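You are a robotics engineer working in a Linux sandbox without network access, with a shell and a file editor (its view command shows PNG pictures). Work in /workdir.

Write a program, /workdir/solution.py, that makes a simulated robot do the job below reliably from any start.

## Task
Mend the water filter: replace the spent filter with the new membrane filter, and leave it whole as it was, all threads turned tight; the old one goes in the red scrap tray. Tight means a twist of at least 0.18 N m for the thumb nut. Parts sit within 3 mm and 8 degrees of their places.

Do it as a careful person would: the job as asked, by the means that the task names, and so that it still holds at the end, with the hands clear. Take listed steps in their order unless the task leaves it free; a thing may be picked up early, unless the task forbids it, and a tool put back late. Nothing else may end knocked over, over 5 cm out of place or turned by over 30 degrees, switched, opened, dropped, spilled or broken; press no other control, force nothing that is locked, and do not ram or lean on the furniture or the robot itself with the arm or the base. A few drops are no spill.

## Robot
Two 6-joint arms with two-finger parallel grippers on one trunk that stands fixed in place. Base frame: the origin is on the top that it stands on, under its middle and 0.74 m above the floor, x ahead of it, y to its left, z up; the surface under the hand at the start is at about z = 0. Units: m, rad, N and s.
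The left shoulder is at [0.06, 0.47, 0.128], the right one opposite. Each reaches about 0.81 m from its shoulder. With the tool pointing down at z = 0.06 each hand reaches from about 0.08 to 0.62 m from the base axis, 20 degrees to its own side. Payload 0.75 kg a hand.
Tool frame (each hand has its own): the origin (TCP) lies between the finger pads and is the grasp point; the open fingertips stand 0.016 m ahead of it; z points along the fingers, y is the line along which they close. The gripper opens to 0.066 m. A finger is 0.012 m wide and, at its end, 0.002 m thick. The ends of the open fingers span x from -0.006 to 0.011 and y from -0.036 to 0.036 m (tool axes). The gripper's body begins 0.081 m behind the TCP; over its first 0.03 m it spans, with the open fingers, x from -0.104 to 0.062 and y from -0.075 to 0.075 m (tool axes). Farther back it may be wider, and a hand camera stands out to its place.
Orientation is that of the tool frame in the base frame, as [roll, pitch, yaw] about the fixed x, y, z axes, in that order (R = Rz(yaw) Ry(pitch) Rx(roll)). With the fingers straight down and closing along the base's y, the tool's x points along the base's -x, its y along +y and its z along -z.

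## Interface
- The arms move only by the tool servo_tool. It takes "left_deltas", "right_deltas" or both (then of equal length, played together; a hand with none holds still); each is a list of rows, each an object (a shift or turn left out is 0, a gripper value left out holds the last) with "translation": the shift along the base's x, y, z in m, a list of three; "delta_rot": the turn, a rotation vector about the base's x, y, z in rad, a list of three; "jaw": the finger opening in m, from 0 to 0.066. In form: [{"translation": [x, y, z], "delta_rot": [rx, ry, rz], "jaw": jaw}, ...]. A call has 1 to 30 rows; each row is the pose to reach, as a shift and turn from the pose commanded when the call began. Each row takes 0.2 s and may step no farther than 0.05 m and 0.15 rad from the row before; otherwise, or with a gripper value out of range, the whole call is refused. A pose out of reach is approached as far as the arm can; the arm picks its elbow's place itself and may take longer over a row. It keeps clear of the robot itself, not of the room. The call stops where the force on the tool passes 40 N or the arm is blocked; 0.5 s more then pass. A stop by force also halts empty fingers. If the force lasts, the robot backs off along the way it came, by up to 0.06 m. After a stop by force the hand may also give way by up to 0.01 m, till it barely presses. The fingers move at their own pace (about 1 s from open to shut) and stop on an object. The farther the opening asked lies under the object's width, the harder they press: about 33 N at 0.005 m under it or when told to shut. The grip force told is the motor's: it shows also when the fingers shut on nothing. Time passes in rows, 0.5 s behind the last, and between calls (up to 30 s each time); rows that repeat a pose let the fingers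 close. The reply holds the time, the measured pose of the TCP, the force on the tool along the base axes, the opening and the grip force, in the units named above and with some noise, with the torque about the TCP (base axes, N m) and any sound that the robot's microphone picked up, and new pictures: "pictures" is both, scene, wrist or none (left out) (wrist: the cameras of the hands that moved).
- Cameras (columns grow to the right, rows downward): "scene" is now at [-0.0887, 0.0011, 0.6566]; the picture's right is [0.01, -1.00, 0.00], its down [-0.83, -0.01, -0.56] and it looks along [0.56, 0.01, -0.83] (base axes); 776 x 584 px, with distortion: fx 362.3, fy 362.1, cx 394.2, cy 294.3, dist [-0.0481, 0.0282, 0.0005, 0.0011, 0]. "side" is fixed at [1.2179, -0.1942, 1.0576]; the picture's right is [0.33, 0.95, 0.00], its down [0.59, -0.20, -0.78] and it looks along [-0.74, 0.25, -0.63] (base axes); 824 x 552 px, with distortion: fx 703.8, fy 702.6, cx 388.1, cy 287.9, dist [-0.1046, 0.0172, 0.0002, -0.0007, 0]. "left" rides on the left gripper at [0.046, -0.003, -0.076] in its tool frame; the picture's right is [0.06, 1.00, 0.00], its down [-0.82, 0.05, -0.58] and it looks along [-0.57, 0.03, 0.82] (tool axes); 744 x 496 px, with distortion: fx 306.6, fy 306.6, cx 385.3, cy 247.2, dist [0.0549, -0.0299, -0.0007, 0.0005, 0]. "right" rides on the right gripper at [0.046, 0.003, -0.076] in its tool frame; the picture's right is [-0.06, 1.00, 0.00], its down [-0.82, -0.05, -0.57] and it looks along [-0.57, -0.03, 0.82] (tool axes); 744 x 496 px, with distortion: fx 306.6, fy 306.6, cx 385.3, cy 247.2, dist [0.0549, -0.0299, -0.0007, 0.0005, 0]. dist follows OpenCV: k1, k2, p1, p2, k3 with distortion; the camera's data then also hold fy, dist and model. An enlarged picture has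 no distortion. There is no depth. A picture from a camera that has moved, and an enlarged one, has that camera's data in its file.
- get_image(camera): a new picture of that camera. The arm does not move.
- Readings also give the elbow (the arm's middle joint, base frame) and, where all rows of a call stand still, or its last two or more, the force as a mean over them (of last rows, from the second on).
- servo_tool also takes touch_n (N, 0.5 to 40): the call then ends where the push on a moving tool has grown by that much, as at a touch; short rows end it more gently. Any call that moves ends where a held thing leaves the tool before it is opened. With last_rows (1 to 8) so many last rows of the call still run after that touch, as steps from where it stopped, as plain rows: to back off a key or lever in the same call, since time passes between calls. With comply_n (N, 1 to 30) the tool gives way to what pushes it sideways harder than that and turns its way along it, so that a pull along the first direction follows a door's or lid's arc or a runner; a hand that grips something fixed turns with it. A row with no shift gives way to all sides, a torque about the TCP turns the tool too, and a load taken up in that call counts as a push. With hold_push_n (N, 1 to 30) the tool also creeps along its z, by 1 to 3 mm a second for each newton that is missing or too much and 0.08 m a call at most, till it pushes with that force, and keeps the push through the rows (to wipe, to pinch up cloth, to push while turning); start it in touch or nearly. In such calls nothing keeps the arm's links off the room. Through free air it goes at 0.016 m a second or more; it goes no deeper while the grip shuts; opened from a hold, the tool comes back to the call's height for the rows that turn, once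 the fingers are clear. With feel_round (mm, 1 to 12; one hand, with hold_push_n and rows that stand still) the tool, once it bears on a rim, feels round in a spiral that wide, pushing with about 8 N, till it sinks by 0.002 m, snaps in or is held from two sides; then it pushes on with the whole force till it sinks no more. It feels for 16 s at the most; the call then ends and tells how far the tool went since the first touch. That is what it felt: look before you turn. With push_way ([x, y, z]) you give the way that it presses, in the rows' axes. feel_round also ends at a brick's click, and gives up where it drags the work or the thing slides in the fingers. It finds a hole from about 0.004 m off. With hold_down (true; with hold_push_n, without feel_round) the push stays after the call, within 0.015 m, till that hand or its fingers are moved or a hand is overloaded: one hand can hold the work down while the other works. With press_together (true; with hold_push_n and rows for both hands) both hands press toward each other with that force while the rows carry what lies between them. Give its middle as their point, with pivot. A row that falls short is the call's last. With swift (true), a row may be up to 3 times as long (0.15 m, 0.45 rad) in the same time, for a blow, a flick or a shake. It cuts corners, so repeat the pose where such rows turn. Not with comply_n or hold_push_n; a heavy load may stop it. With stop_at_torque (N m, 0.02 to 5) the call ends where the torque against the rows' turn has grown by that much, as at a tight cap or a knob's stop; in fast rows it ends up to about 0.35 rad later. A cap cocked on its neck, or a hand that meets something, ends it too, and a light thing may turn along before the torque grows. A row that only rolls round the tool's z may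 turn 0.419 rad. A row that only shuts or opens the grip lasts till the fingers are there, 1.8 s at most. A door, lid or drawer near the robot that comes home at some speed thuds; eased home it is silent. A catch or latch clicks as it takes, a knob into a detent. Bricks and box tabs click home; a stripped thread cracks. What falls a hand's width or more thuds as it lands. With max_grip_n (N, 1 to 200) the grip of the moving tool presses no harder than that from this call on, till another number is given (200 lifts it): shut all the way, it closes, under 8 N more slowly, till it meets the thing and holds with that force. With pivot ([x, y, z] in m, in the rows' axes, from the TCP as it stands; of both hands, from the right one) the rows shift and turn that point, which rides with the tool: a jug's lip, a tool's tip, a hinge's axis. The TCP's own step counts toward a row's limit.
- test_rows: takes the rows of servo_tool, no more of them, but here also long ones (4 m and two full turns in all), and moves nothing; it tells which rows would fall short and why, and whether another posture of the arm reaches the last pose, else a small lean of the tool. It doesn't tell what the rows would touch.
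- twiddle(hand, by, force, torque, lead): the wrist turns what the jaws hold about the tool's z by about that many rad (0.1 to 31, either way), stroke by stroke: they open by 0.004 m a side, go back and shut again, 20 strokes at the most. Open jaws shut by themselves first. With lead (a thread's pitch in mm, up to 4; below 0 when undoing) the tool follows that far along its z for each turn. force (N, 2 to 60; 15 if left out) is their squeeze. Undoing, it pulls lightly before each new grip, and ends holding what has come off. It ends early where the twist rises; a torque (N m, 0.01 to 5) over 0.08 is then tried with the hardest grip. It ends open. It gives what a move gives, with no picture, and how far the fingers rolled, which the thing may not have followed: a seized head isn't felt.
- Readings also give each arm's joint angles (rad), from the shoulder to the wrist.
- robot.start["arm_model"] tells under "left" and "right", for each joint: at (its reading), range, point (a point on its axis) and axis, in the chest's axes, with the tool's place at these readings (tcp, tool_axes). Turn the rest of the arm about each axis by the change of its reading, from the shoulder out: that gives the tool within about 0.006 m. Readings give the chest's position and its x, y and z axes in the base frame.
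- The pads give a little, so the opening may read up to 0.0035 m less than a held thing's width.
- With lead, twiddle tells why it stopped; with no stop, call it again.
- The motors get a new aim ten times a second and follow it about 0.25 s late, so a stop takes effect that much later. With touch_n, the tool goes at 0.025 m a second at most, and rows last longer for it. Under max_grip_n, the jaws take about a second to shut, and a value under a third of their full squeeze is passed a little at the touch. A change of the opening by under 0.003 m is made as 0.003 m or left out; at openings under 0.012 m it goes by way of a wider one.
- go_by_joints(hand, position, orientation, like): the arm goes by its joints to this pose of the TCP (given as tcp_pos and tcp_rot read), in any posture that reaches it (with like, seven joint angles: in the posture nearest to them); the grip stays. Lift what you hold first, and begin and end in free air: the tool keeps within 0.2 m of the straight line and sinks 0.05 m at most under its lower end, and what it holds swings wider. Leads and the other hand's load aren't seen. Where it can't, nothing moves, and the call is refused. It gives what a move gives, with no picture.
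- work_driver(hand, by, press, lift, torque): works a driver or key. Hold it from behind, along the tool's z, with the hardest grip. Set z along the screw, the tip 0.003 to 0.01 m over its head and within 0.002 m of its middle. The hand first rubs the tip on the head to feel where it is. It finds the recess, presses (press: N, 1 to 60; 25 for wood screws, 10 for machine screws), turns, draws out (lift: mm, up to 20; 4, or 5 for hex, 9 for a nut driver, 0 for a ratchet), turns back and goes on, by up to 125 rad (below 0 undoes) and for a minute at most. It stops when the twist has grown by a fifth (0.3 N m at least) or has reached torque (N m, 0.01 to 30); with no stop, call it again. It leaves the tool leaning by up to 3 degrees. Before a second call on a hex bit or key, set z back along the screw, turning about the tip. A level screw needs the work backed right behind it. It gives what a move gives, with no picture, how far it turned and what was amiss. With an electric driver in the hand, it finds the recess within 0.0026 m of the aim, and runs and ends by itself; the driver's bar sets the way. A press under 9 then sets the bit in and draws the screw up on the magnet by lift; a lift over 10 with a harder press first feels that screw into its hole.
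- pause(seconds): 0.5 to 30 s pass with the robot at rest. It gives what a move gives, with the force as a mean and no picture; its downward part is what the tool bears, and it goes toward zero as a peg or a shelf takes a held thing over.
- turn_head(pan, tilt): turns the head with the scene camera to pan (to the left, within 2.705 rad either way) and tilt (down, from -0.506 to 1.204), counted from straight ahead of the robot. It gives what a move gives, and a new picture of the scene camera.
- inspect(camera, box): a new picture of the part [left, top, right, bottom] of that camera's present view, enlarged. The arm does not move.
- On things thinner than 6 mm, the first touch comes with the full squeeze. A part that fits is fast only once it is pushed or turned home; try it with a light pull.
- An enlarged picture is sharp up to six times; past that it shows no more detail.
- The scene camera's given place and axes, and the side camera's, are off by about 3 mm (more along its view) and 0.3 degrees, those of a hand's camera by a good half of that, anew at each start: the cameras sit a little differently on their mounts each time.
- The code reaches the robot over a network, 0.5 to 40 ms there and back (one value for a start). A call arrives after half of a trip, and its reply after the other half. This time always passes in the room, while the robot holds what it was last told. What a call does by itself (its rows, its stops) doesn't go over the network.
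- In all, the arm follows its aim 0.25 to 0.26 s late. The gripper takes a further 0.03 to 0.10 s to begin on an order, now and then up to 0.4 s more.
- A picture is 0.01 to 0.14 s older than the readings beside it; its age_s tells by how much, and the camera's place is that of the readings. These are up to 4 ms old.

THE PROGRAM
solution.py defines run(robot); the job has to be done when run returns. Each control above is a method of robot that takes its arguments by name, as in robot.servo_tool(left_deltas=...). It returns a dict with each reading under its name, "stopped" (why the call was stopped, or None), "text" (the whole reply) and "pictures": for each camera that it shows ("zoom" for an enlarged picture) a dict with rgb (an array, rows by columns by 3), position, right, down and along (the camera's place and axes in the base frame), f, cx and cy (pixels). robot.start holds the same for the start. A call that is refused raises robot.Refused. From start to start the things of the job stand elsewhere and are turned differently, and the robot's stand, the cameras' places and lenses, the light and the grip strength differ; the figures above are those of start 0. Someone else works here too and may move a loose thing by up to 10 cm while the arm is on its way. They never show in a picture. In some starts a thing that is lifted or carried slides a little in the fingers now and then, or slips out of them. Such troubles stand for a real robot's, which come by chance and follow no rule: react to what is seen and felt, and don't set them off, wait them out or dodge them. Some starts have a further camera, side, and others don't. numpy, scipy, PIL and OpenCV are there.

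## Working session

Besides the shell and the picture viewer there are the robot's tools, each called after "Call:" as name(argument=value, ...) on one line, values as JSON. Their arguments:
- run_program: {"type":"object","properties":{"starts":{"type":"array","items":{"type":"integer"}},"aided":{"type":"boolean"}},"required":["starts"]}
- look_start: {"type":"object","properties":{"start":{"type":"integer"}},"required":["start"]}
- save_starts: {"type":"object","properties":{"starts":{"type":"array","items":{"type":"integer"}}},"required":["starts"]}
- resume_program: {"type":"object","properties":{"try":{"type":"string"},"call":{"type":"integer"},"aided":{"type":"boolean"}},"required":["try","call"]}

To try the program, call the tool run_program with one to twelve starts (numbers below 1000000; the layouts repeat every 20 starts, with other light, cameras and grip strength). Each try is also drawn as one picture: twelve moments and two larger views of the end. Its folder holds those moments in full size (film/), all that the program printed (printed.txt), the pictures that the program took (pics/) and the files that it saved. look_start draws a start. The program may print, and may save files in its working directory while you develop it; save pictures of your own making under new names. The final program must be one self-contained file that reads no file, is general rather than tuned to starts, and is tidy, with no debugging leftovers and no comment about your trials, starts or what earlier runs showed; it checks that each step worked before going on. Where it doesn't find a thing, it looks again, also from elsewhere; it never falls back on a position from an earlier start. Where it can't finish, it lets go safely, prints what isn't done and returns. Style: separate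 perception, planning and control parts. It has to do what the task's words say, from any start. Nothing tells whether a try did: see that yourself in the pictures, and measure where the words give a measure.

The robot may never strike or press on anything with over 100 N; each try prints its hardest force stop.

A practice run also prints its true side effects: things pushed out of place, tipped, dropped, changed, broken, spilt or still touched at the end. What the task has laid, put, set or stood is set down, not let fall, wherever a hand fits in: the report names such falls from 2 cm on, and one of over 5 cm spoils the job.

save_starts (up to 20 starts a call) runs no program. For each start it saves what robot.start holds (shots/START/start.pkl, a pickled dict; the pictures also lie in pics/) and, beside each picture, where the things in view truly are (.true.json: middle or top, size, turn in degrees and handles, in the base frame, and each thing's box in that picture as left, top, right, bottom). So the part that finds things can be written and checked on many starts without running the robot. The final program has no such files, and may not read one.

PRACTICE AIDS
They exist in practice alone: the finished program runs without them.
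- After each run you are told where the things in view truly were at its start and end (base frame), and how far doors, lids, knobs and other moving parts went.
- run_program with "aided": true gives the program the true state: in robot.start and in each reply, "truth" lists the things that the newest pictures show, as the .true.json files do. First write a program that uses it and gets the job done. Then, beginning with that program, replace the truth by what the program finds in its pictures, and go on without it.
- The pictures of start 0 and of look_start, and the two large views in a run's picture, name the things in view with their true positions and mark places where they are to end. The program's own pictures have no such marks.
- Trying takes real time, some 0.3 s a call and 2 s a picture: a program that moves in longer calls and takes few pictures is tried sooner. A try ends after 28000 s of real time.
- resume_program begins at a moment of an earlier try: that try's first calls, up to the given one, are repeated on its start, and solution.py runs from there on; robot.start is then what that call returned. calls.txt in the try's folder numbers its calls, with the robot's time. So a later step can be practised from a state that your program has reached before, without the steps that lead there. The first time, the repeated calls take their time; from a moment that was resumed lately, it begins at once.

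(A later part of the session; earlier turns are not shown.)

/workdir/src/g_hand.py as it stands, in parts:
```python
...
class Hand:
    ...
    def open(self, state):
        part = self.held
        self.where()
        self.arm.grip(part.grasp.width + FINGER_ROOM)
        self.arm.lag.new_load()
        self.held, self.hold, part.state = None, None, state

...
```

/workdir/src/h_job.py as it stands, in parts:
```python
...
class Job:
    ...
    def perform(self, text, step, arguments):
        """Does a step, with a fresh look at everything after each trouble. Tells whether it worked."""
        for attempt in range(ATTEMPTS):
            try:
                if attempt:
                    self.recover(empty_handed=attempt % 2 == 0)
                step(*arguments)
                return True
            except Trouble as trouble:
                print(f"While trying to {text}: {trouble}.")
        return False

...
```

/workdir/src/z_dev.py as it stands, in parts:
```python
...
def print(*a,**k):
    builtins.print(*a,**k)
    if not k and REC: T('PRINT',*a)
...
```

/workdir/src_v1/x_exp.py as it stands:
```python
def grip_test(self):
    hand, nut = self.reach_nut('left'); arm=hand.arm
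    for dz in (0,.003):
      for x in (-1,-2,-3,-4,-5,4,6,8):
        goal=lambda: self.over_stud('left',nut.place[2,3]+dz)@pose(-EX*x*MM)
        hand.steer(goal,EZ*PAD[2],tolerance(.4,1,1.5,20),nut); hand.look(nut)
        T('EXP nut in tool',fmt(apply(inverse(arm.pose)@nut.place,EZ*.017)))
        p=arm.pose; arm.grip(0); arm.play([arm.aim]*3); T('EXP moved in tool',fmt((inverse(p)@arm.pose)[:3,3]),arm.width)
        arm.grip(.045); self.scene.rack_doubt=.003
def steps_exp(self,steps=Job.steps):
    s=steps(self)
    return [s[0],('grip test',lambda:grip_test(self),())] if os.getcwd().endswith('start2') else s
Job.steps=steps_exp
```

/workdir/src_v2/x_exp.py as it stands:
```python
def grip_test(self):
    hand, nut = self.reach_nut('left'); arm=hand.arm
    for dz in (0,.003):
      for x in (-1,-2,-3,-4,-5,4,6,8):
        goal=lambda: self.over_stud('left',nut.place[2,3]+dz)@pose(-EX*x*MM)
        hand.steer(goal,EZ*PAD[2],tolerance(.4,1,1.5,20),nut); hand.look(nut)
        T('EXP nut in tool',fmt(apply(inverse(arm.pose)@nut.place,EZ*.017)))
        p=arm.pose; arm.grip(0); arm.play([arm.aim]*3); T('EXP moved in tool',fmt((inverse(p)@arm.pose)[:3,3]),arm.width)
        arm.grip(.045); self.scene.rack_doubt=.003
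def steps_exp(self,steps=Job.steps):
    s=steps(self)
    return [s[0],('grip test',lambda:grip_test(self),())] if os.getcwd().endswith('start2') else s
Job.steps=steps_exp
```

```bash
cd /workdir && grep "left the tool\|not in the fingers\|has swung\|not seen in its place" runs/00[89]_*/trace.txt runs/01[012]_*/trace.txt | grep PRINT | sed 's/runs.//; s/.trace.txt//; s/While trying to//; s/the commanded.*//' | cut -c1-190; echo; grep -c . /dev/null; sed -n '/===== 7/,/===== 8/p' runs/012_start56/trace.txt | cut -c1-200 | head -30
```

```text
009_start21:#498 t669 PRINT  put the left thumb nut on: the left thumb nut is not seen in its place.
009_start22:#310 t430 PRINT  put the new filter in: the new filter is not seen in its place.
009_start23:#283 t403 PRINT  put the spent filter in the scrap tray: the scrap tray is not seen in its place.
009_start25:#682 t910 PRINT  push the right pipe link on: the right pipe link is not seen in its place.
010_start1000:#37 t53 PRINT  fit: the right pipe link is not seen in its place.
010_start1002:#33 t42 PRINT  fit: the right pipe link is not seen in its place.
010_start2006:#34 t40 PRINT  fit: the right pipe link is not seen in its place.
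010_start3006:#56 t79 PRINT  stand: the new filter is not seen in its place.
011_start40:#307 t426 PRINT  put the new filter in: the right arm was stopped in row 6 (right hand): the held thing left the tool; 
011_start40:#506 t650 PRINT  put the right thumb nut on: the right thumb nut is not seen in its place.
011_start40:#869 t1093 PRINT  recheck: the right arm was stopped in row 4 (right hand): the held thing left the tool; 
011_start44:#43 t60 PRINT  pull the left pipe link off: the left pipe link is not seen in its place.
011_start44:#51 t78 PRINT  pull the left pipe link off: the left pipe link is not seen in its place.
011_start44:#59 t94 PRINT  pull the left pipe link off: the left pipe link is not seen in its place.
011_start44:#67 t112 PRINT  pull the left pipe link off: the left pipe link is not seen in its place.
011_start44:#197 t295 PRINT  unscrew the right thumb nut: the right thumb nut is not seen in its place.
011_start44:#320 t463 PRINT  put the spent filter in the scrap tray: the spent filter is not seen in its place.
011_start44:#333 t499 PRINT  put the spent filter in the scrap tray: the spent filter is not seen in its place.
011_start44:#346 t536 PRINT  put the spent filter in the scrap tray: the spent filter is not seen in its place.
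011_start44:#359 t573 PRINT  put the spent filter in the scrap tray: the spent filter is not seen in its place.
011_start44:#372 t610 PRINT  put the spent filter in the scrap tray: the spent filter is not seen in its place.
011_start44:#385 t646 PRINT  put the spent filter in the scrap tray: the spent filter is not seen in its place.
011_start47:#643 t863 PRINT  recheck: the right arm was stopped in row 5 (right hand): the held thing left the tool; 
011_start47:#665 t894 PRINT  recheck: the right thumb nut is not in the fingers.
011_start47:#666 t896 PRINT  recheck: the right arm was stopped in row 3 (right hand): the held thing left the tool; 
011_start47:#687 t925 PRINT  recheck: the right thumb nut is not in the fingers.
011_start47:#688 t926 PRINT  recheck: the right arm was stopped in row 1 (right hand): the held thing left the tool; 
011_start47:#710 t956 PRINT  recheck: the right thumb nut is not in the fingers.
011_start47:#712 t959 PRINT  push the left pipe link on: the right arm was stopped in row 4 (right hand): the held thing left the tool; 
011_start48:#561 t728 PRINT  put the left thumb nut on: the left thumb nut is not seen in its place.
012_start53:#619 t878 PRINT  screw the left thumb nut tight: the left arm was stopped in row 3 (left hand): the held thing left the tool; 
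012_start56:#303 t457 PRINT  put the new filter in: the right arm was stopped in row 6 (right hand): the held thing left the tool; 
012_start56:#354 t534 PRINT  put the clamp bar back: the right arm was stopped in row 6 (right hand): the held thing left the tool; 
012_start77:#653 t911 PRINT  push the left pipe link on: the left pipe link is not seen in its place.

0
#291 t432 ===== 7 put the new filter in
#292 t436 l go [-78.1 377.6 299.5] miss [-1.0 -0.9 0.5][-0.1 -0.2 0.2] q [ 0.53 -0.49  1.8  -0.03  1.81  0.55] lean 0
#294 t445 r go [60.9 -243.4 218.1] miss [-0.0 -1.7 -0.1][-0.0 0.3 -0.2] q [ 0.58  0.1   1.47  0.04  1.58 -1.94] lean 0
#295 t445 r look True 0.93/807 corr [-0.2 -0.3 0.0][-0.0 -0.1 0.0] | new filter err[-1.0 -0.5 -0.5] z9.0 tilt 0.0/0 yaw 66.0/66 0.93/99;
#295 t445    label +-0 new filter err[-1.0 -0.5 -0.5] z9.0 tilt 0.0/0 yaw 66.0/66
#296 t450 r go [29.3 -219.6 199.4] miss [0.0 -0.3 1.6][-0.1 0.0 -0.4] q [ 0.68  0.07  1.58  0.05  1.51 -0.47] lean 0
#297 t450 r look True 0.92/721 corr [0.2 -0.3 0.1][-0.0 0.0 -0.0] | new filter err[-1.2 -0.6 -0.5] z9.0 tilt 0.0/0 yaw 66.0/66 0.92/114;
#298 t451 r move [28.5 -220.5 177.0] miss [0.4 0.4 1.0][0.1 -0.1 0.1]
#299 t451 r look True 0.92/679 corr [0.3 0.3 -0.0][0.0 0.1 -0.0] | new filter err[-1.0 -0.5 -0.5] z9.0 tilt 0.0/0 yaw 66.0/66 0.98/138;
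#299 t451 r settle [0.3 0.2 1.1][0.1 -0.2 0.1] -> [0.3 0.2 1.1][0.1 -0.2 0.1]
#300 t453 r move [29.3 -219.8 156.7] miss [-0.1 -0.3 -0.7][0.2 0.0 -0.2]
#300 t453 r settle [-0.1 -0.2 -0.7][0.2 0.0 -0.2] -> [-0.1 -0.2 -0.7][0.2 0.0 -0.2]
#302 t455 r grip (0,) moved [0.1 0.0 -0.1][0.0 -0.0 0.0] w 0.0152
#303 t457      !! servo_tool stopped in row 6 (right hand): the held thing left the tool; the commanded pose is now the measured one None
#303 t457 PRINT While trying to put the new filter in: the right arm was stopped in row 6 (right hand): the held thing left the tool; the commanded pose is now the measured one.
#305 t458 r grip (0,) moved [-0.1 0.0 -0.1][-0.0 -0.0 0.0] w 0.0
#306 t459 r grip (0.032,) moved [0.3 0.3 -0.1][0.1 -0.1 0.0] w 0.032
#307 t461 r move [30.0 -219.4 241.6] miss [0.5 0.2 2.2][0.1 -0.3 0.0]
#309 t465 r go [-78.4 -364.6 300.3] miss [-1.0 1.1 -0.3][-0.1 -0.1 -0.2] q [ 0.47 -0.46  1.77  0.05  1.85  0.48] lean 0
#312 t465    find True loose new filter:-
#312 t465    label +-0 new filter:-
#312 t465    recovered
#314 t478 r go [60.3 -244.3 218.4] miss [-0.5 -1.0 -0.4][-0.0 0.4 0.0] q [ 0.58  0.1   1.48  0.04  1.58 -1.93] lean 0
#315 t478 r look True 0.92/626 corr [-0.1 -0.2 -0.0][-0.0 -0.0 -0.0] | new filter err[-0.3 -0.8 -0.5] z9.0 tilt 0.0/0 yaw 65.3/65 0.91/96;
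#315 t478    label +-0 new filter err[-0.3 -0.8 -0.5] z9.0 tilt 0.0/0 yaw 65.3/65
#316 t483 r go [27.4 -220.3 201.1] miss [1.5 -0.1 -0.1][0.0 0.1 0.0] q [ 0.68  0.07  1.58  0.05  1.52 -0.45] lean 0
#317 t483 r look True 0.92/671 corr [0.2 0.2 0.2][-0.0 0.1 -0.0] | new filter err[-0.4 -0.7 -0.5] z9.0 tilt 0.0/0 yaw 65.3/65 0.94/116;
#318 t484 r move [27.7 -220.6 177.4] miss [1.1 0.3 0.6][0.1 -0.0 -0.1]
#319 t484 r look True 0.92/682 corr [0.2 0.2 0.0][-0.0 0.1 -0.0] | new filter err[-0.3 -0.7 -0.5] z9.0 tilt 0.0/0 yaw 65.3/65 0.97/139;
#319 t484 r settle [1.1 0.1 0.5][0.1 -0.1 -0.0] -> [1.1 0.1 0.5][0.1 -0.1 -0.0]
```

```bash
cd /workdir && sed -n '/===== 13/,$p' runs/012_start77/trace.txt | cut -c1-200 | head -28; sed -n '/===== 13/,/===== 14/p' runs/012_start52/trace.txt | cut -c1-200 | tail -42
```

```text
#649 t899 ===== 13 push the left pipe link on
#651 t911 l go [-208.1 198.7 74.0] miss [-0.6 1.9 -2.0][0.2 -0.1 -0.4] q [ 1.44 -0.09  2.23 -0.12  0.99 -0.16] lean 0
#652 t911 l look True 0.51/198 corr [-0.7 -0.2 -0.3][0.0 0.0 -0.1] | left pipe link err[-8.4 -49.9 0.0] z0.0 tilt 0.0/0 yaw -0.5/1 0.01/1;
#653 t911 l look True 0.53/212 corr [-0.2 0.0 0.5][-0.1 0.0 -0.0] | left pipe link err[-4.6 -50.2 0.0] z0.0 tilt 0.0/0 yaw -0.1/1 0.09/12;
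#653 t911 PRINT While trying to push the left pipe link on: the left pipe link is not seen in its place.
#654 t913 l move [-209.1 198.6 117.7] miss [0.3 -0.1 1.6][-0.2 0.0 0.3]
#655 t918 l go [-79.5 373.5 300.3] miss [-0.0 -1.0 -0.3][0.1 0.4 0.1] q [ 0.59 -0.47  1.79 -0.12  1.81  0.55] lean 0
#658 t918    find False lost left pipe link:-
#659 t929 l go [-245.5 202.7 221.4] miss [1.0 0.8 -1.4][-0.1 -0.2 0.0] q [ 1.57 -0.26  1.88 -0.11  1.51  1.54] lean 0
#660 t929 l look True 0.85/399 corr [-1.0 -0.1 1.3][-0.2 -0.3 0.2] |
#660 t929    find False lost left pipe link err[-3.8 -50.5 0.0] z0.0 tilt 0.0/0 yaw -0.1/1
#661 t941 l go [-204.3 243.4 221.1] miss [-0.2 -0.7 -1.1][0.0 -0.3 0.1] q [ 1.39 -0.38  1.99 -0.11  1.53 -0.22] lean 0
#662 t941 l look True 0.96/451 corr [0.6 1.2 0.3][-0.1 0.0 -0.2] |
#662 t941    find False lost left pipe link err[-3.8 -50.5 0.0] z0.0 tilt 0.0/0 yaw -0.1/1
#664 t957 l go [-204.0 162.5 219.4] miss [-0.4 0.2 0.6][-0.3 -0.0 0.1] q [ 1.45 -0.11  1.74 -0.12  1.51  2.99] lean 0
#665 t957 l look True 0.92/307 corr [0.1 0.2 0.6][0.0 -0.2 -0.0] |
#665 t957    find False lost left pipe link err[-3.8 -50.5 0.0] z0.0 tilt 0.0/0 yaw -0.1/1
#666 t969 l go [-81.0 371.0 300.5] miss [1.3 1.1 -0.5][0.1 0.0 -0.0] q [ 0.6  -0.47  1.79 -0.12  1.81  0.57] lean 0
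#667 t969    find False lost left pipe link:-
#667 t969 PRINT While trying to push the left pipe link on: the left pipe link is nowhere to be seen.
#670 t969    find False lost left pipe link:-
#671 t986 l go [-243.8 204.5 221.1] miss [-0.4 -0.8 -1.1][-0.1 -0.0 -0.2] q [ 1.57 -0.26  1.89 -0.12  1.51  1.54] lean 0
#672 t986 l look True 0.83/408 corr [-0.9 -0.7 1.1][-0.2 -0.3 0.1] |
#672 t986    find False lost left pipe link err[-3.6 -50.5 0.0] z0.0 tilt 0.0/0 yaw -0.1/1
#673 t998 l go [-204.1 243.4 219.9] miss [-0.3 -0.8 0.1][-0.2 -0.1 0.0] q [ 1.39 -0.38  1.99 -0.12  1.52 -0.21] lean 0
#674 t998 l look True 0.96/457 corr [0.5 0.8 0.0][-0.2 0.1 -0.2] |
#674 t998    find False lost left pipe link err[-3.6 -50.5 0.0] z0.0 tilt 0.0/0 yaw -0.1/1
#676 t1015 l go [-204.4 162.7 219.6] miss [0.0 -0.0 0.4][-0.2 -0.1 0.0] q [ 1.45 -0.11  1.74 -0.12  1.51  2.98] lean 0
#666 t950 ===== 13 push the left pipe link on
#668 t962 l go [-211.1 199.6 71.5] miss [-0.5 -1.2 0.5][0.2 -0.1 -0.3] q [ 1.41 -0.11  2.25 -0.01  0.98 -0.12] lean 0
#669 t962 l look True 0.87/352 corr [0.1 0.3 -1.3][0.1 -0.0 0.1] | left pipe link err[-0.6 -0.7 0.0] z0.0 tilt 0.0/0 yaw -0.1/0 0.97/142;
#670 t963 l move [-210.8 199.4 52.8] miss [0.1 -1.5 1.2][-0.2 -0.1 0.1]
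#671 t963 l look True 0.83/338 corr [0.3 -0.1 -0.4][0.1 -0.0 0.1] | left pipe link err[-0.5 -0.8 0.0] z0.0 tilt 0.0/0 yaw -0.1/0 0.93/153;
#671 t963 l settle [-0.1 -1.6 1.7][-0.3 -0.1 -0.0] -> [-0.1 -1.6 1.7][-0.3 -0.1 -0.0]
#672 t965 l move [-211.5 197.5 27.7] miss [0.9 0.3 -0.7][-0.3 -0.1 -0.0]
#673 t966 l settle [0.9 0.3 -0.7][-0.3 -0.1 -0.0] -> [0.6 -0.0 0.6][-0.5 -0.1 -0.0]
#675 t968 l grip (0,) moved [-0.1 -0.3 0.1][-0.1 0.2 -0.0] w 0.0112
#676 t970 l move [-210.7 197.4 70.0] miss [-0.6 0.1 1.4][-0.3 -0.0 -0.3]
#677 t970 l look True 0.77/158 corr [-0.4 0.1 -0.1][0.0 0.0 0.0] | left pipe link err[0.0 -1.1 -0.3] z43.7 tilt 0.3/0 yaw 0.3/0 0.88/103; hold [-0.3 0.0 -0.2][0.1 -0.0 -0.1]
#678 t974 l go [0.3 59.1 222.7] miss [0.3 1.3 0.5][0.0 -0.1 0.2] q [ 1.02  0.5   0.86 -0.02  1.77 -0.54] lean 1
#679 t974 l look True 0.93/398 corr [-0.7 0.1 -0.5][-0.0 0.0 -0.1] | white filter err[-0.8 0.4 -0.5] z23.0 tilt 0.0/0 yaw -0.6/-1 1.00/16; blue filter err[-0.5 0.2 -0.5] z23.0 tilt 0.0/0 yaw -0.6/-1 0
#680 t976 l move [0.1 60.3 202.4] miss [0.2 0.6 -0.4][0.0 -0.1 0.2]
#681 t976 l look True 0.95/429 corr [0.1 0.1 0.1][-0.0 -0.1 -0.0] | white filter err[-0.7 0.3 -0.5] z23.0 tilt 0.0/0 yaw -0.7/-1 1.00/29; blue filter err[-0.4 0.2 -0.5] z23.0 tilt 0.0/0 yaw -0.7/-1 1.
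#681 t976 l settle [0.2 0.4 -0.5][-0.0 0.0 0.3] -> [0.2 0.4 -0.5][-0.0 0.0 0.3]
#682 t978 l push -3.0 moved [0.3 -0.3 -5.9][0.5 0.3 0.1] [0.4 60.1 196.6] F [-0.7  1.7  2.5] w 0.0112
#683 t979 l push -3.0 moved [0.2 -0.7 -5.2][0.4 0.3 0.0] [0.6 59.4 191.4] F [0.  0.4 3.8] w 0.0112
#684 t979 l look True 0.91/465 corr [0.0 0.1 -0.0][0.1 0.0 -0.0] | left pipe link err[-1.1 -0.0 0.4] z165.4 tilt 0.7/1 yaw -0.7/-1 0.56/54; hold [-0.2 -0.0 -0.4][0.1 0.1 -0.1]
#685 t980 l move [0.8 60.8 186.8] miss [-0.3 -0.8 -0.7][0.1 0.1 -0.0]
#686 t981 l push -4.0 moved [-0.3 0.1 -1.8][0.2 0.2 0.0] [0.5 60.9 185.0] F [-6.3 10.7  2.6] w 0.0112
#687 t982 l push -4.0 moved [-0.0 0.1 -0.1][0.1 0.1 0.0] [0.5 61.0 184.9] F [-8.8 14.   1.7] w 0.0112
#688 t983 l push -6.0 moved [0.1 -0.2 -0.1][-0.0 0.0 0.0] [0.6 60.8 184.8] F [  7.9 -12.2  22.9] w 0.0112
#689 t984 l push -8.0 moved [0.1 -0.2 -0.1][-0.1 -0.1 0.0] [0.8 60.6 184.7] F [ 3.1 -5.7 22.3] w 0.0112
#690 t986 l push -10.0 moved [0.1 -0.1 -0.1][-0.0 -0.0 0.0] [0.9 60.5 184.6] F [ 4.9 -6.3 26.5] w 0.0112
#691 t987 l push -12.0 moved [0.0 -0.0 -0.1][-0.0 0.0 -0.0] [0.9 60.5 184.5] F [-4.9  7.1 19.5] w 0.0112
#692 t988      !! servo_tool stopped in row 3 (left hand): the force on the tool passed its limit at 40 N (the readings are from after the stop); the commanded pose is now the measured one snap
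#692 t988 PRINT While trying to push the left pipe link on: the left arm was stopped in row 3 (left hand): the force on the tool passed its limit at 40 N (the readings are from after the stop); the co
#693 t989 l grip (0,) moved [0.0 -0.0 0.0][-0.0 0.0 0.0] w 0.0109
#694 t990 l grip (0.031,) moved [-0.1 0.1 0.0][0.0 0.0 0.0] w 0.0309
#695 t992 l move [1.5 60.7 226.1] miss [-0.4 0.1 2.8][-0.4 -0.3 -0.1]
#698 t999 l go [-82.7 377.4 300.2] miss [1.0 -0.8 -0.2][0.1 -0.0 -0.0] q [ 0.51 -0.49  1.79 -0.01  1.82  0.54] lean 0
#699 t999    recovered
#700 t1000 checkpoint 14
#700 t1000 ===== 14 push the right pipe link on
```

```bash
cd /workdir && cat src/c_vision.py && cat H.py | head -80
```

```text
# ======================================================================================
# Perception: pictures, and fitting the solids' outlines to them
# ======================================================================================

class View:
    """A picture with its lens. Points and rays are in the camera's frame."""

    def __init__(self, picture):
        self.rgb = np.ascontiguousarray(picture["rgb"]).astype(np.float32)
        self.size = np.array(self.rgb.shape[1::-1])
        self.focal = np.array([picture["f"], picture.get("fy") or picture["f"]], float)
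        self.centre = np.array([picture["cx"], picture["cy"]], float) - 0.5
        self.bend = np.array(picture["dist"], float) if picture.get("dist") is not None else np.zeros(5)
        axes = np.array([picture["right"], picture["down"], picture["along"]], float).T
        self.told = pose(picture["position"], Rotation.from_matrix(axes).as_matrix())
        self.place = self.told.copy()

    def distorted(self, flat):
        k1, k2, p1, p2, k3 = self.bend
        x, y = flat[..., 0], flat[..., 1]
        r2 = np.minimum(x * x + y * y, 2.6)
        radial = 1 + r2 * (k1 + r2 * (k2 + r2 * k3))
        return np.stack([x * radial + 2 * p1 * x * y + p2 * (r2 + 2 * x * x),
                         y * radial + p1 * (r2 + 2 * y * y) + 2 * p2 * x * y], axis=-1)

    def project(self, points):
        flat = points[..., :2] / np.maximum(points[..., 2:], 1e-4)
        return self.distorted(flat) * self.focal + self.centre

    def rays(self, pixels):
        bent = (np.asarray(pixels, float) - self.centre) / self.focal
        flat = bent
        for _ in range(6 if self.bend.any() else 0):
            flat = flat + bent - self.distorted(flat)
        return unit(np.concatenate([flat, np.ones_like(flat[..., :1])], axis=-1))

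    def pixels_of(self, world_points):
        return self.project(apply(inverse(self.place), world_points))

    def point_at(self, pixel, height):
        ray = self.rays(pixel) @ self.place[:3, :3].T
        return self.place[:3, 3] + ray * ((height - self.place[2, 3]) / ray[..., 2:])

    def contains(self, pixels, margin=3):
        return np.all((pixels > margin) & (pixels < self.size - 1 - margin), axis=-1)

    def colours(self, pixels):
        count = pixels.size // 2
        sheet = np.resize(np.asarray(pixels, np.float32), (count // 512 + 1, 512, 2))
        found = cv2.remap(self.rgb, sheet, None, cv2.INTER_LINEAR, borderMode=cv2.BORDER_REPLICATE)
        return found.reshape(-1, 3)[:count].reshape(pixels.shape[:-1] + (3,))


def colour_features(rgb):
    """Redness, blueness and brightness, all on a log scale."""
    logs = np.log(np.asarray(rgb, np.float32) + 12)
    return np.stack([logs[..., 0] - logs[..., 1], logs[..., 2] - logs[..., 1], logs.max(-1)], axis=-1)


def likeness(features, material):
    """From 0 to 1: how well colours suit a material (an index, or one index for each colour)."""
    red, blue, red_spread, blue_spread, darkest, brightest = np.moveaxis(MATERIAL_TABLE[material], -1, 0)
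    outside = np.maximum(np.maximum(darkest - features[..., 2], features[..., 2] - brightest), 0)
    return np.exp(-0.5 * (((features[..., 0] - red) / red_spread) ** 2
                          + ((features[..., 1] - blue) / blue_spread) ** 2 + (outside / 0.18) ** 2))


def cast(view, bodies, rays):
    """For each ray: the distance to the first solid, its material and the number of its body."""
    depth = np.full(len(rays), np.inf)
    material = np.full(len(rays), MATERIAL["unknown"])
    owner = np.full(len(rays), -1)
    for number, body in enumerate(bodies):
        camera = inverse(body.place) @ view.place
        eye, local = camera[:3, 3], rays @ camera[:3, :3].T
        for solid in body.solids:
            offset = solid.middle - eye
            near = np.flatnonzero(offset @ offset - np.maximum(local @ offset, 0) ** 2 <= solid.radius ** 2)
            if len(near):
                reach = solid.hit(eye, local[near])
                closer = reach < depth[near]
                near = near[closer]
                depth[near], material[near], owner[near] = reach[closer], MATERIAL[solid.material], number
                if solid.label:
                    height = eye[2] + depth[near] * local[near, 2]
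                    material[near[(height > solid.label[0]) & (height < solid.label[1])]] = MATERIAL["unknown"]
    return depth, material, owner


class Outline:
    """The points of the bodies' edges (or of 'only' some) that a view shows between two materials."""

    def __init__(self, view, bodies, spacing=4.0, only=None):
        points, steps, owners, solids = [], [], [], []
        for number, body in enumerate(bodies):
            eye = apply(inverse(body.place), view.place[:3, 3])
            for index, solid in enumerate(body.solids if only is None or body in only else []):
                local, step = solid.edges(eye)
                points.append(local)
                steps.append(step)
                owners.append(np.full(len(local), number))
                solids.append(np.full(len(local), index))
        self.view, self.bodies = view, bodies
        self.points, self.owner, self.solid = np.vstack(points), np.concatenate(owners), np.concatenate(solids)
        seen = self.in_camera()
        pixels = view.project(seen)
        along = view.project(self.in_camera(self.points + np.vstack(steps))) - pixels
        length = norm(along) * (view.contains(pixels) & (seen[:, 2] > 0.4 * norm(seen)))
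        keep = np.flatnonzero(np.diff(np.floor(np.cumsum(length) / spacing), prepend=0) > 0)
        normal = unit(along[keep]) @ np.array([[0, 1], [-1, 0]])
        probes = pixels[keep, None] + normal[:, None] * np.array([-2.4, -0.6, 0, 0.6, 2.4])[:, None]
        depth, material, _ = (a.reshape(-1, 5) for a in cast(view, bodies, view.rays(probes.reshape(-1, 2))))
        clear = ((depth[:, 2] > norm(seen[keep]) - 0.6 * MM) & (material[:, 1] != material[:, 3])
                 & (material[:, 0] == material[:, 1]) & (material[:, 3] == material[:, 4])
                 & np.all(material != MATERIAL["hidden"], axis=1))
        self.index = keep = keep[clear]
        self.points, self.owner, self.solid = self.points[keep], self.owner[keep], self.solid[keep]
        self.pixels, self.normal, self.sides = pixels[keep], normal[clear], material[clear][:, [0, 4]]

    def in_camera(self, points=None):
        points = self.points if points is None else points
        frames = np.array([inverse(self.view.place) @ body.place for body in self.bodies])[self.owner]
        return np.einsum("nij,nj->ni", frames[:, :3, :3], points) + frames[:, :3, 3]

    def offsets(self):
        """How far each point has moved along its normal since the outline was made, in pixels."""
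        return np.sum((self.view.project(self.in_camera()) - self.pixels) * self.normal, axis=1)

    def search(self, reach, keep=3):
        """Finds the likeliest steps of colour across each edge, within so many pixels."""
        pad = 5
        half = int(2 * reach) + pad
        across = np.arange(-half, half + 1) * 0.5
        line = self.pixels[:, None] + self.normal[:, None] * across[:, None]
        aside = self.normal[:, None, ::-1] * (1, -1)
        profile = sum(self.view.colours(line + k * aside) for k in (-1, 0, 1)) / 3
        slope = norm(profile[:, pad + 1:-pad + 3] + profile[:, pad:-pad + 2]
                     - profile[:, pad - 2:-pad] - profile[:, pad - 3:-pad - 1]) / 2
        before, middle, after = slope[:, :-2], slope[:, 1:-1], slope[:, 2:]
        features = colour_features(profile)
        suits = (np.sqrt(likeness(features[:, 1:-2 * pad + 1], self.sides[:, :1]) + 0.002)
                 * np.sqrt(likeness(features[:, 2 * pad - 1:-1], self.sides[:, 1:]) + 0.002))
        score = suits * middle ** 2 / (middle ** 2 + 18 ** 2)
        score *= (middle >= before) & (middle > after) & self.view.contains(line[:, pad:-pad], 1)
        where = across[pad:-pad] + 0.25 * (before - after) / np.minimum(before - 2 * middle + after, -1e-6)
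        best = np.argsort(-score, axis=1)[:, :keep]
        self.found, self.score = np.take_along_axis(where, best, 1), np.take_along_axis(score, best, 1)

    def match(self, blur):
        """For each point the miss to its likeliest step, in pixels, and how sure that is (0 to 1)."""
        miss = self.found - self.offsets()[:, None]
        weight = self.score / (1 + (miss / (2 * blur)) ** 2) ** 2
        best = np.argmax(weight, axis=1)[:, None]
        return np.take_along_axis(miss, best, 1)[:, 0], np.take_along_axis(weight, best, 1)[:, 0]

    def gradients(self):
        """The points in the world, and the change of their offsets with a shift of them."""
        seen = self.in_camera()
        base = self.view.project(seen)
        slopes = [np.sum((self.view.project(seen + 1e-5 * axis) - base) * self.normal, axis=1) / 1e-5
                  for axis in np.eye(3)]
        return apply(self.view.place, seen), np.array(slopes).T @ self.view.place[:3, :3].T


class Freedom:
    """Views and bodies that may move as one, about a frame. 'spread' is how far, along and about its axes:
    six deviations, or the root of their covariance. Steps are counted in spreads."""

    def __init__(self, members, frame, spread):
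        self.members = members
        self.frame = frame.copy()
        self.spread = np.diag(spread) if np.ndim(spread) == 1 else spread
        self.moved = np.zeros(6)
        self.cover = self.spread @ self.spread.T

    def move(self, step):
        shift, spin = np.split(self.spread @ step, 2)
        after = tidied(self.frame @ pose(shift, turn(spin)))
        for member in self.members:
            member.place = tidied(after @ inverse(self.frame) @ member.place)
        self.frame = after
        self.moved += step

    def columns(self, outline, points, slopes):
        sign = np.array([body in self.members for body in outline.bodies], float)[outline.owner]
        sign -= outline.view in self.members
        axes = self.frame[:3, :3]
        return sign[:, None] * np.c_[slopes @ axes, np.cross(points - self.frame[:3, 3], slopes) @ axes] @ self.spread


class Layout:
    """Where some views and bodies are, so that they can be put back there."""

    def __init__(self, things):
        self.places = [(thing, thing.place) for thing in things]

    def restore(self):
        for thing, place in self.places:
            thing.place = place


def sweep(view, bodies, freedom, reach, only=None):
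    """Tries many steps within a freedom's spread at once, and makes the one that meets most edges."""
    outline = Outline(view, bodies, 4.0, only)
    if len(outline.points):
        outline.search(reach, keep=4)
        steps = np.random.default_rng(0).normal(size=(1500, 6)) * np.linspace(0, 1.3, 1500)[:, None]
        offsets = steps @ freedom.columns(outline, *outline.gradients()).T
        met = outline.score / (1 + ((outline.found - offsets[..., None]) / (1 + reach / 12)) ** 2)
        freedom.move(steps[np.argmax(met.max(axis=2).sum(axis=1))])


def fit(sights, freedoms, reaches=(12, 4), only=None):
    """Moves the freedoms till the outlines lie on the edges of the pictures; sights are (view, bodies)."""
    outlines = []
    for reach in reaches:
        outlines = [Outline(view, bodies, 4.0 if reach < 6 else 6.0, only) for view, bodies in sights]
        outlines = [outline for outline in outlines if len(outline.points)]
        for outline in outlines:
            outline.search(reach)
        for blur in np.geomspace(reach / 2, max(reach / 10, 0.4), 6):
            matrix, pull = np.eye(6 * len(freedoms)), -np.concatenate([freedom.moved for freedom in freedoms])
            for outline in outlines:
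                miss, weight = outline.match(blur)
                points, slopes = outline.gradients()
                rows = np.hstack([freedom.columns(outline, points, slopes) for freedom in freedoms])
                weighted = rows.T * weight / (3 * blur) ** 2
                matrix += weighted @ rows
                pull += weighted @ miss
            cover = np.linalg.inv(matrix)
            for number, freedom in enumerate(freedoms):
                own = slice(6 * number, 6 * number + 6)
                freedom.move(cover[own] @ pull)
                freedom.cover = freedom.spread @ cover[own, own] @ freedom.spread.T
    return outlines


def on_edges(outlines, bodies):
    """For each point of the bodies' outlines, whether it lies on a fitting edge."""
    hits = [np.zeros(0, bool)]
    for outline in outlines:
        miss, weight = outline.match(0.8)
        mine = np.array([body in bodies for body in outline.bodies])[outline.owner]
        hits.append(((np.abs(miss) < 1.2) & (weight > 0.1))[mine])
    return np.concatenate(hits)


def agreement(outlines, bodies):
    """The share of the bodies' outline that lies on fitting edges, and the number of such points."""
    hits = on_edges(outlines, bodies)
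    return (float(hits.mean()) if len(hits) else 0.0), int(hits.sum())


def coarse_turn(view, bodies, reach):
    """The view's place, turned by up to so many radians till the colours lie where the bodies put them."""
    grid = np.stack(np.meshgrid(np.arange(6, view.size[0], 12.0), np.arange(6, view.size[1], 12.0)), -1)
    rays = view.rays(grid.reshape(-1, 2))
    _, material, _ = cast(view, bodies, rays)
    known = material > MATERIAL["hidden"]
    rays, material = rays[known], material[known]
    small = cv2.resize(view.rgb, None, fx=0.25, fy=0.25, interpolation=cv2.INTER_AREA)
    features = colour_features(small)
    maps = np.array([likeness(features, m) for m in range(len(MATERIALS))])
    maps = (maps + 0.03) / (maps.mean(axis=(1, 2), keepdims=True) + 0.03)
    maps = np.log(maps) * (likeness(features, MATERIAL["black"]) < 0.5)
    maps = np.pad(maps, ((0, 0), (1, 1), (1, 1)))
    best, span = np.zeros(3), reach
    while span > 0.25 * DEG:
        steps = np.linspace(-span, span, 7)
        trials = best + np.stack(np.meshgrid(steps, steps, steps), -1).reshape(-1, 3)
        cells = view.project(rays @ Rotation.from_rotvec(trials).as_matrix()) / 4 + 1.125
        columns = np.clip(cells[..., 0].astype(int), 0, maps.shape[2] - 1)
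        rows = np.clip(cells[..., 1].astype(int), 0, maps.shape[1] - 1)
        best, span = trials[np.argmax(maps[material, rows, columns].sum(axis=1))], span * 0.4
    return view.place @ pose(rotation=turn(best))


class Evidence:
    """Where a picture shows a material that the known bodies do not account for."""

    CELL = 3

    def __init__(self, view, bodies, material):
        small = cv2.resize(view.rgb, tuple(view.size // self.CELL), interpolation=cv2.INTER_AREA)
        self.view, self.scale = view, view.size / small.shape[1::-1]
        cells = grid(np.arange(small.shape[1]), np.arange(small.shape[0]))
        depth, known, _ = cast(view, bodies, view.rays((cells + 0.5) * self.scale - 0.5))
        self.depth, known = depth.reshape(small.shape[:2]), known.reshape(small.shape[:2])
        features = colour_features(small)
        self.wanted = np.minimum(3 * likeness(features, MATERIAL[material]), 1)
        self.odds = self.wanted - likeness(features, known) * (known > MATERIAL["hidden"]) * self.wanted

    def score(self, points, normals, size):
        """How well sets of surface points (the last two axes) lie in a patch of that material, about so large."""
        facing = np.sum((self.view.place[:3, 3] - points) * normals, axis=-1) > 0
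        seen = apply(inverse(self.view.place), points)
        pixels = self.view.project(seen)
        window = int(3 * size / np.median(norm(seen)) * self.view.focal[0] / self.CELL) + 3
        odds = self.odds - 0.7 * cv2.blur(self.wanted, (window, window))
        column, row = np.moveaxis(np.clip(pixels / self.scale, 0, np.array(odds.shape[::-1]) - 1).astype(int), -1, 0)
        shown = self.view.contains(pixels) & (seen[..., 2] > 0) & (self.depth[row, column] > norm(seen) - 8 * MM)
        return np.sum(odds[row, column] * shown * facing, axis=-1) / (1 + np.sum(facing, axis=-1))


def shown_colours(view, bodies, points):
    """The colour features at points of the bodies' surfaces, and which of them the view shows."""
    seen = apply(inverse(view.place), points)
    pixels = view.project(seen)
    shown = view.contains(pixels) & (seen[:, 2] > 0) & (cast(view, bodies, unit(seen))[0] > norm(seen) - 2 * MM)
    return colour_features(view.colours(pixels)), shown


import sys,time,re
exec(open('/workdir/relook.py').read().split("if __name__")[0])
class F0:
    Refused=Exception
    def __init__(s,start): s.start=start
def runs(sel=None):
    for f in sorted(glob.glob('/workdir/v/looks_*.pk')):
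        name=f.split('looks_')[1][:-3]
        if sel and not any(name.endswith(str(s)) for s in sel): continue
        start,items=pickle.load(open(f,'rb')); job=Job(F0(start))
        yield name,job,items
def prep(job,it,after=False):
    _,side,names,st=it['K']; restore(job,it['after'] if after else st); h=job.hands[side]
    return h,View(pic(it['rep'])),[p for p in job.scene.parts if p.name in names]
def rack_err(job,it):
    tr=it['truth']
    if 'filter rack' not in tr or 'blue kit board' not in tr: return np.full(2,np.nan)
    return (job.scene.rack.place[:2,3]-job.scene.board.place[:2,3]+tr['blue kit board']['centre'][:2]-tr['filter rack']['centre'][:2])*1e3
```

```bash
cd /workdir && cat > /tmp/p1.py <<'E'
import pickle,cv2,numpy as np,sys
def load(run):
    out={}
    with open(f'runs/{run}/log.pkl','rb') as f:
        while True:
            try: n,tag,name,kw,q=pickle.load(f)
            except EOFError: break
            out[n]=(name,kw,q)
    return out
L=load('012_start77')
ims=[]
for n in (652,657,658,660,662,665,667):
    for c,p in L[n][2]['pictures'].items():
        im=cv2.imdecode(p['rgb'],1)[...,::-1]; print(n,c,im.shape)
        if n!=657: ims.append(cv2.resize(im,(744,496)))
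cv2.imwrite('v/a.png',np.vstack([np.hstack(ims[i:i+2]) for i in (0,2,4)]))
E
python3 /tmp/p1.py
```

```text
652 left (496, 744, 3)
657 scene (584, 776, 3)
658 zoom (584, 776, 3)
660 left (496, 744, 3)
662 left (496, 744, 3)
665 left (496, 744, 3)
667 scene (584, 776, 3)
```

View /workdir/v/a.png

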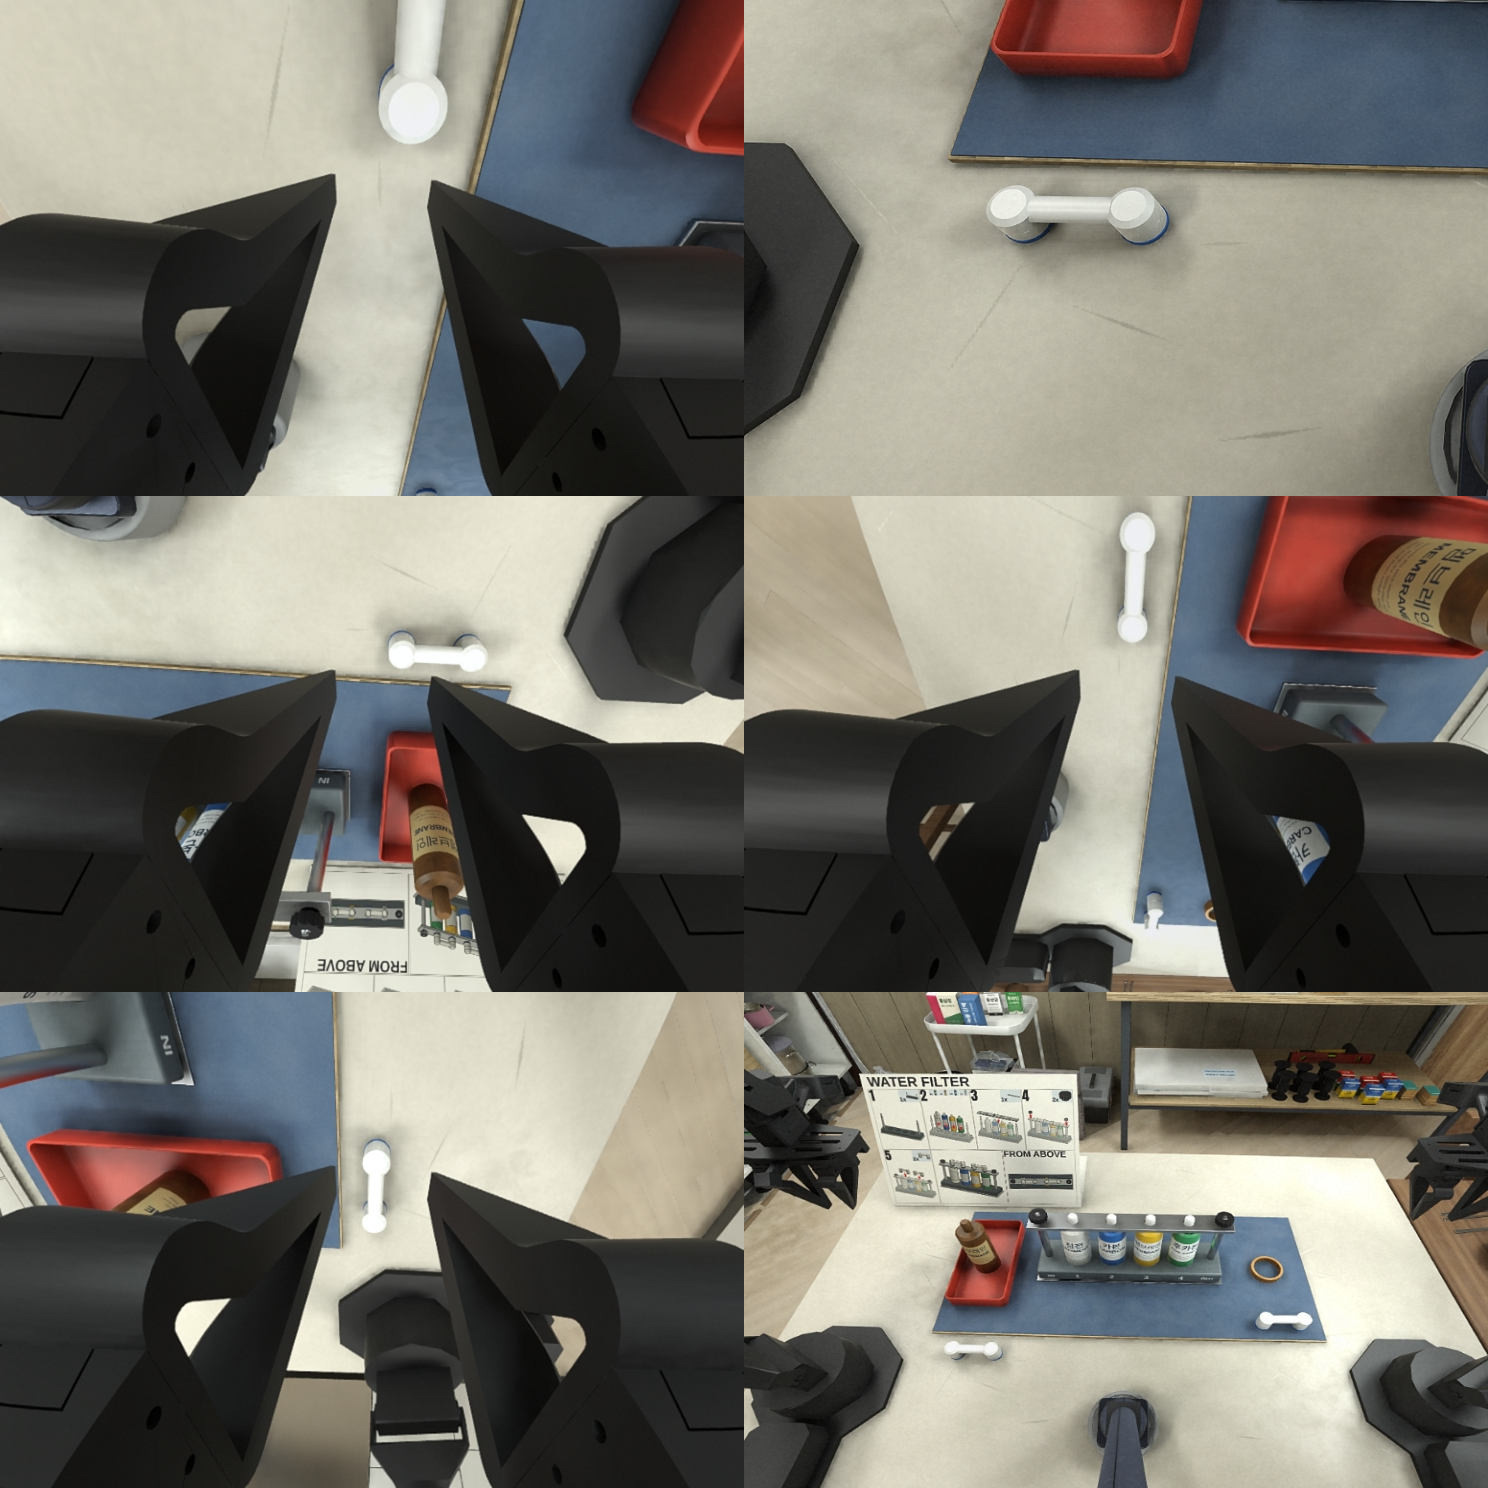

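```bash
cd /workdir && cat > /tmp/p2.py <<'E'
import pickle,numpy as np,sys
def load(run):
    out={}
    with open(f'runs/{run}/log.pkl','rb') as f:
        while True:
            try: n,tag,name,kw,q=pickle.load(f)
            except EOFError: break
            if q.get('truth') and q.get('pictures'): out[n]=q['truth']
    return out
for run,n,name in (('009_start21',498,'thumb nut'),('009_start22',310,'new membrane filter'),('009_start23',283,'red scrap tray'),('009_start25',682,'pipe link'),('011_start40',506,'thumb nut'),('011_start48',561,'thumb nut'),('012_start77',653,'pipe link')):
    L=load(run); seen=[]
    for k in sorted(L):
        if n-450<k<n+12:
            for t in L[k]:
                if t['name']==name and t['centre'][2]<0.09:
                    key=(round(t['centre'][0],2),round(t['centre'][1],2))
                    if key not in [s[0] for s in seen]: seen.append((key,k,np.round(t['centre'],3).tolist(),t['yaw']))
    print(run,name,[s[1:] for s in seen])
E
python3 /tmp/p2.py; sed -n 1,60p mock.py; cat src/x_exp.py
```

```text
009_start21 thumb nut [(137, [0.31, 0.403, 0.054], -42.0), (220, [0.299, -0.416, 0.054], -164.0), (222, [0.298, -0.413, 0.01], -165.0), (497, [0.366, 0.375, 0.009], -42.0)]
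009_start22 new membrane filter [(0, [0.31, -0.265, 0.084], -90.0), (226, [0.23, -0.354, 0.032], -165.0)]
009_start23 red scrap tray [(0, [0.31, 0.263, 0.027], -90.0)]
009_start25 pipe link [(235, [0.11, 0.2, 0.017], -90.0), (235, [0.188, -0.266, 0.026], -90.0), (681, [0.235, -0.187, 0.026], -114.0)]
011_start40 thumb nut [(132, [0.35, 0.406, 0.055], -44.0), (211, [0.352, -0.415, 0.054], -142.0), (213, [0.352, -0.416, 0.011], -142.0), (505, [0.274, -0.4, 0.009], -142.0), (506, [0.263, -0.397, 0.009], -142.0)]
011_start48 thumb nut [(137, [0.35, 0.404, 0.056], -43.0), (139, [0.348, 0.405, 0.011], -43.0), (223, [0.35, -0.417, 0.054], -164.0), (225, [0.35, -0.415, 0.013], -164.0), (560, [0.32, 0.477, 0.009], -42.0)]
012_start77 pipe link [(210, [0.11, 0.198, 0.017], -90.0), (210, [0.187, -0.269, 0.026], -90.0), (652, [0.119, 0.249, 0.017], -89.0)]
"""A kinematic stand-in robot: catches crashes and planning failures before a real run. No hand pictures."""
import pickle, sys, os, json, numpy as np, shutil
from scipy.spatial.transform import Rotation as Rot
G={'__name__':'sol'}; exec(compile(open('/workdir/solution.py').read(),'solution.py','exec'),G); globals().update({k:v for k,v in G.items() if not k.startswith('__')})
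class Mock:
    class Refused(Exception): pass
    def __init__(s,start):
        s.start=pickle.load(open(f'/workdir/shots/{start}/start.pkl','rb'))
        s.K={h:Chain(s.start['arm_model'][h],pose(s.start['chest position']),g) for h,g in SIDES.items()}
        s.q={h:s.K[h].zero.copy() for h in s.K}; s.aim={h:s.q[h].copy() for h in s.K}; s.w={h:.066 for h in s.K}; s.t=0; s.M={}; s.nutz={h:NUT_Z for h in s.K}; s.on={h:True for h in s.K}; s.pics=0
        for h in s.K: s.M[h]=inverse(s.fk(h,s.q[h]))@View(s.start['pictures'][h]).told
    def fk(s,h,q): return s.K[h].forward(q)[0]
    def reply(s,**k):
        r=dict(stopped=None,text='',clock=s.t,pictures={})
        for h in s.K:
            T=s.fk(h,s.q[h]); q=np.zeros(7); q[JOINTS]=s.q[h]
            r.update({h+'_tcp_pos':list(T[:3,3]),h+'_tcp_rot':list(Rot.from_matrix(T[:3,:3]).as_euler('xyz')),h+'_force':[0,0,0],h+'_torque':[0,0,0],h+'_grip_width':s.w[h],h+'_gripper_force':0.,h+'_joint angles':list(q)})
        r['heard']=getattr(s,'snd',None); s.snd=None
        r.update(k); return r
    def step(s,h,aim):
        s.aim[h]=aim; free=aim-Lag.SAG*s.K[h].forward(aim)[1][2,:6]; old=s.q[h]
        q=np.clip(old,free-Lag.FRICTION,free+Lag.FRICTION)
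        J=G['JOB']; H=J.hands[h]; S=J.scene; stop=None
        if H.held:
            P=s.fk(h,q)@H.hold; part=H.held; near=norm((P-S.seat_of(part))[:2,3])<0.02
            lo,hi=(part.seat[2,3] if near else MAT_TOP+TRAY_FLOOR*(norm((P-S.tray.place)[:2,3])<.05)),9
            if part in S.nuts.values() and near:
                if not s.on[h] and P[2,3]<THREAD_Z and S.fresh.state=='fitted': s.on[h]=True; s.nutz[h]=THREAD_Z
                if s.on[h]:
                    d=s.K[h].sign*(q[5]-old[5])*THREAD_LEAD/2/np.pi
                    if s.nutz[h]+d<NUT_Z-1e-9 and d<0: q[5]=old[5]+(q[5]-old[5])*(NUT_Z-s.nutz[h])/d; stop='torque'; d=NUT_Z-s.nutz[h]
                    s.nutz[h]+=d; lo=hi=s.nutz[h]
                    if lo>THREAD_Z+.0002: s.on[h]=False; hi=9; s.nutz[h]=0
            z=np.clip(P[2,3],lo,hi)
            if part.grasp.pipe and near and P[2,3]<lo-.01 and not H.snapped: s.snd='snap'
            if z!=P[2,3]:
                q=q.copy()
                if abs((s.fk(h,old)@H.hold)[2,3]-z)<3e-4: q[:5]=old[:5]; P=s.fk(h,q)@H.hold
                q[1]+=(z-P[2,3])/s.K[h].forward(q)[1][2,1]
        s.q[h]=q; s.minel=min(getattr(s,'minel',9),q[2]); return stop
    def servo_tool(s,**kw):
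        stop=None
        for h in s.K:
            rows=kw.get(h+'_deltas')
            if not rows: continue
            assert len(rows)<=30
            T0=s.fk(h,s.aim[h]); P=T0
            for row in rows:
                T=nudged(T0,np.r_[row.get('translation',[0,0,0]),row.get('delta_rot',[0,0,0])])
                v=turn_vector(P[:3,:3].T@T[:3,:3]); assert norm((T-P)[:3,3])<=.05 and norm(v)<=(.419 if norm(v[:2])<.003 else .15),v
                st=s.step(h,s.K[h].solve(T,s.aim[h])); P=T; s.t+=.2
                if 'jaw' in row:
                    s.t+=.8; s.w[h]=row['jaw']
                    if row['jaw']<.005:
                        J=G['JOB']; c=[p for p in J.scene.parts if p.grasp and p.state!='lost' and norm(apply(p.place,EZ*p.grasp.height)-apply(s.fk(h,s.q[h]),PAD))<.014]
                        s.w[h]=(J.hands[h].held or c[0]).grasp.width-.002
                if st and 'stop_at_torque' in kw: stop=st; s.aim[h]=s.q[h]; break
        s.t+=.5
        return s.reply(stopped=stop)
    def pic(s,camera):
_dev_run=dev_run
def lay(job,hand,spot,axis,angle,height):
    part=hand.held
    R=turn(np.array(axis,float)*angle*DEG)@hand.where()[:3,:3]
    place=pose(apply(job.scene.rack.place,spot),R); low=apply(place,part.points)[:,2].min()
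    place=raised(place,MAT_TOP+height-low)
    hand.carry(raised(place,0.04)); hand.look(); hand.bring(place); hand.arm.settle(place@inverse(hand.hold),PAD,ROUGH)
    hand.open(LOOSE); hand.retreat(); T('LAID',part.name)
def experiment(robot,number):
    global REC,JOB
    REC=Rec(robot); install(); JOB=job=Job(REC); S=job.scene; kind=number//1000
    P=lambda text,f,*a:(T('=====',text),job.perform(text,f,a))[1]
    P('prepare',job.prepare)
    if kind in (1,2):
        side='right' if number%2==0 else 'left'; hand=job.use(side); link=S.links[side]; sg=hand.arm.sign
        job.fetch(hand,link,-sg*np.pi/2)
        if kind==1: lay(job,hand,(-0.11,sg*0.2,0),(0,1,0),-45,0.004)
        else: lay(job,hand,(-0.068,sg*0.09,0),(0,1,0),-25,0.002)
        P('fit',job.fit_link,side); P('clear',job.clear_hands)
    if kind==3:
        hand=job.use('right'); job.fetch(hand,S.fresh,0.0)
        lay(job,hand,(-0.1,-0.13,0),(1,0,0),-30 if number%2 else 30,0.003); S.fresh.state=LOST; job.clear_hands()
        def stand():
            if S.fresh.state==LOST: job.search(S.fresh)
            if not S.fresh.stands: job.move_aside(S.fresh)
            job.study_label(job.use('right'))
        P('stand',stand); P('clear',job.clear_hands)
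    REC.get_image(camera='scene')
def dev_run(robot,until=99):
    number=int(os.getcwd().split('start')[-1].split('_')[0])
    if 1000<=number<9000: experiment(robot,number)
    else: _dev_run(robot,until)
```

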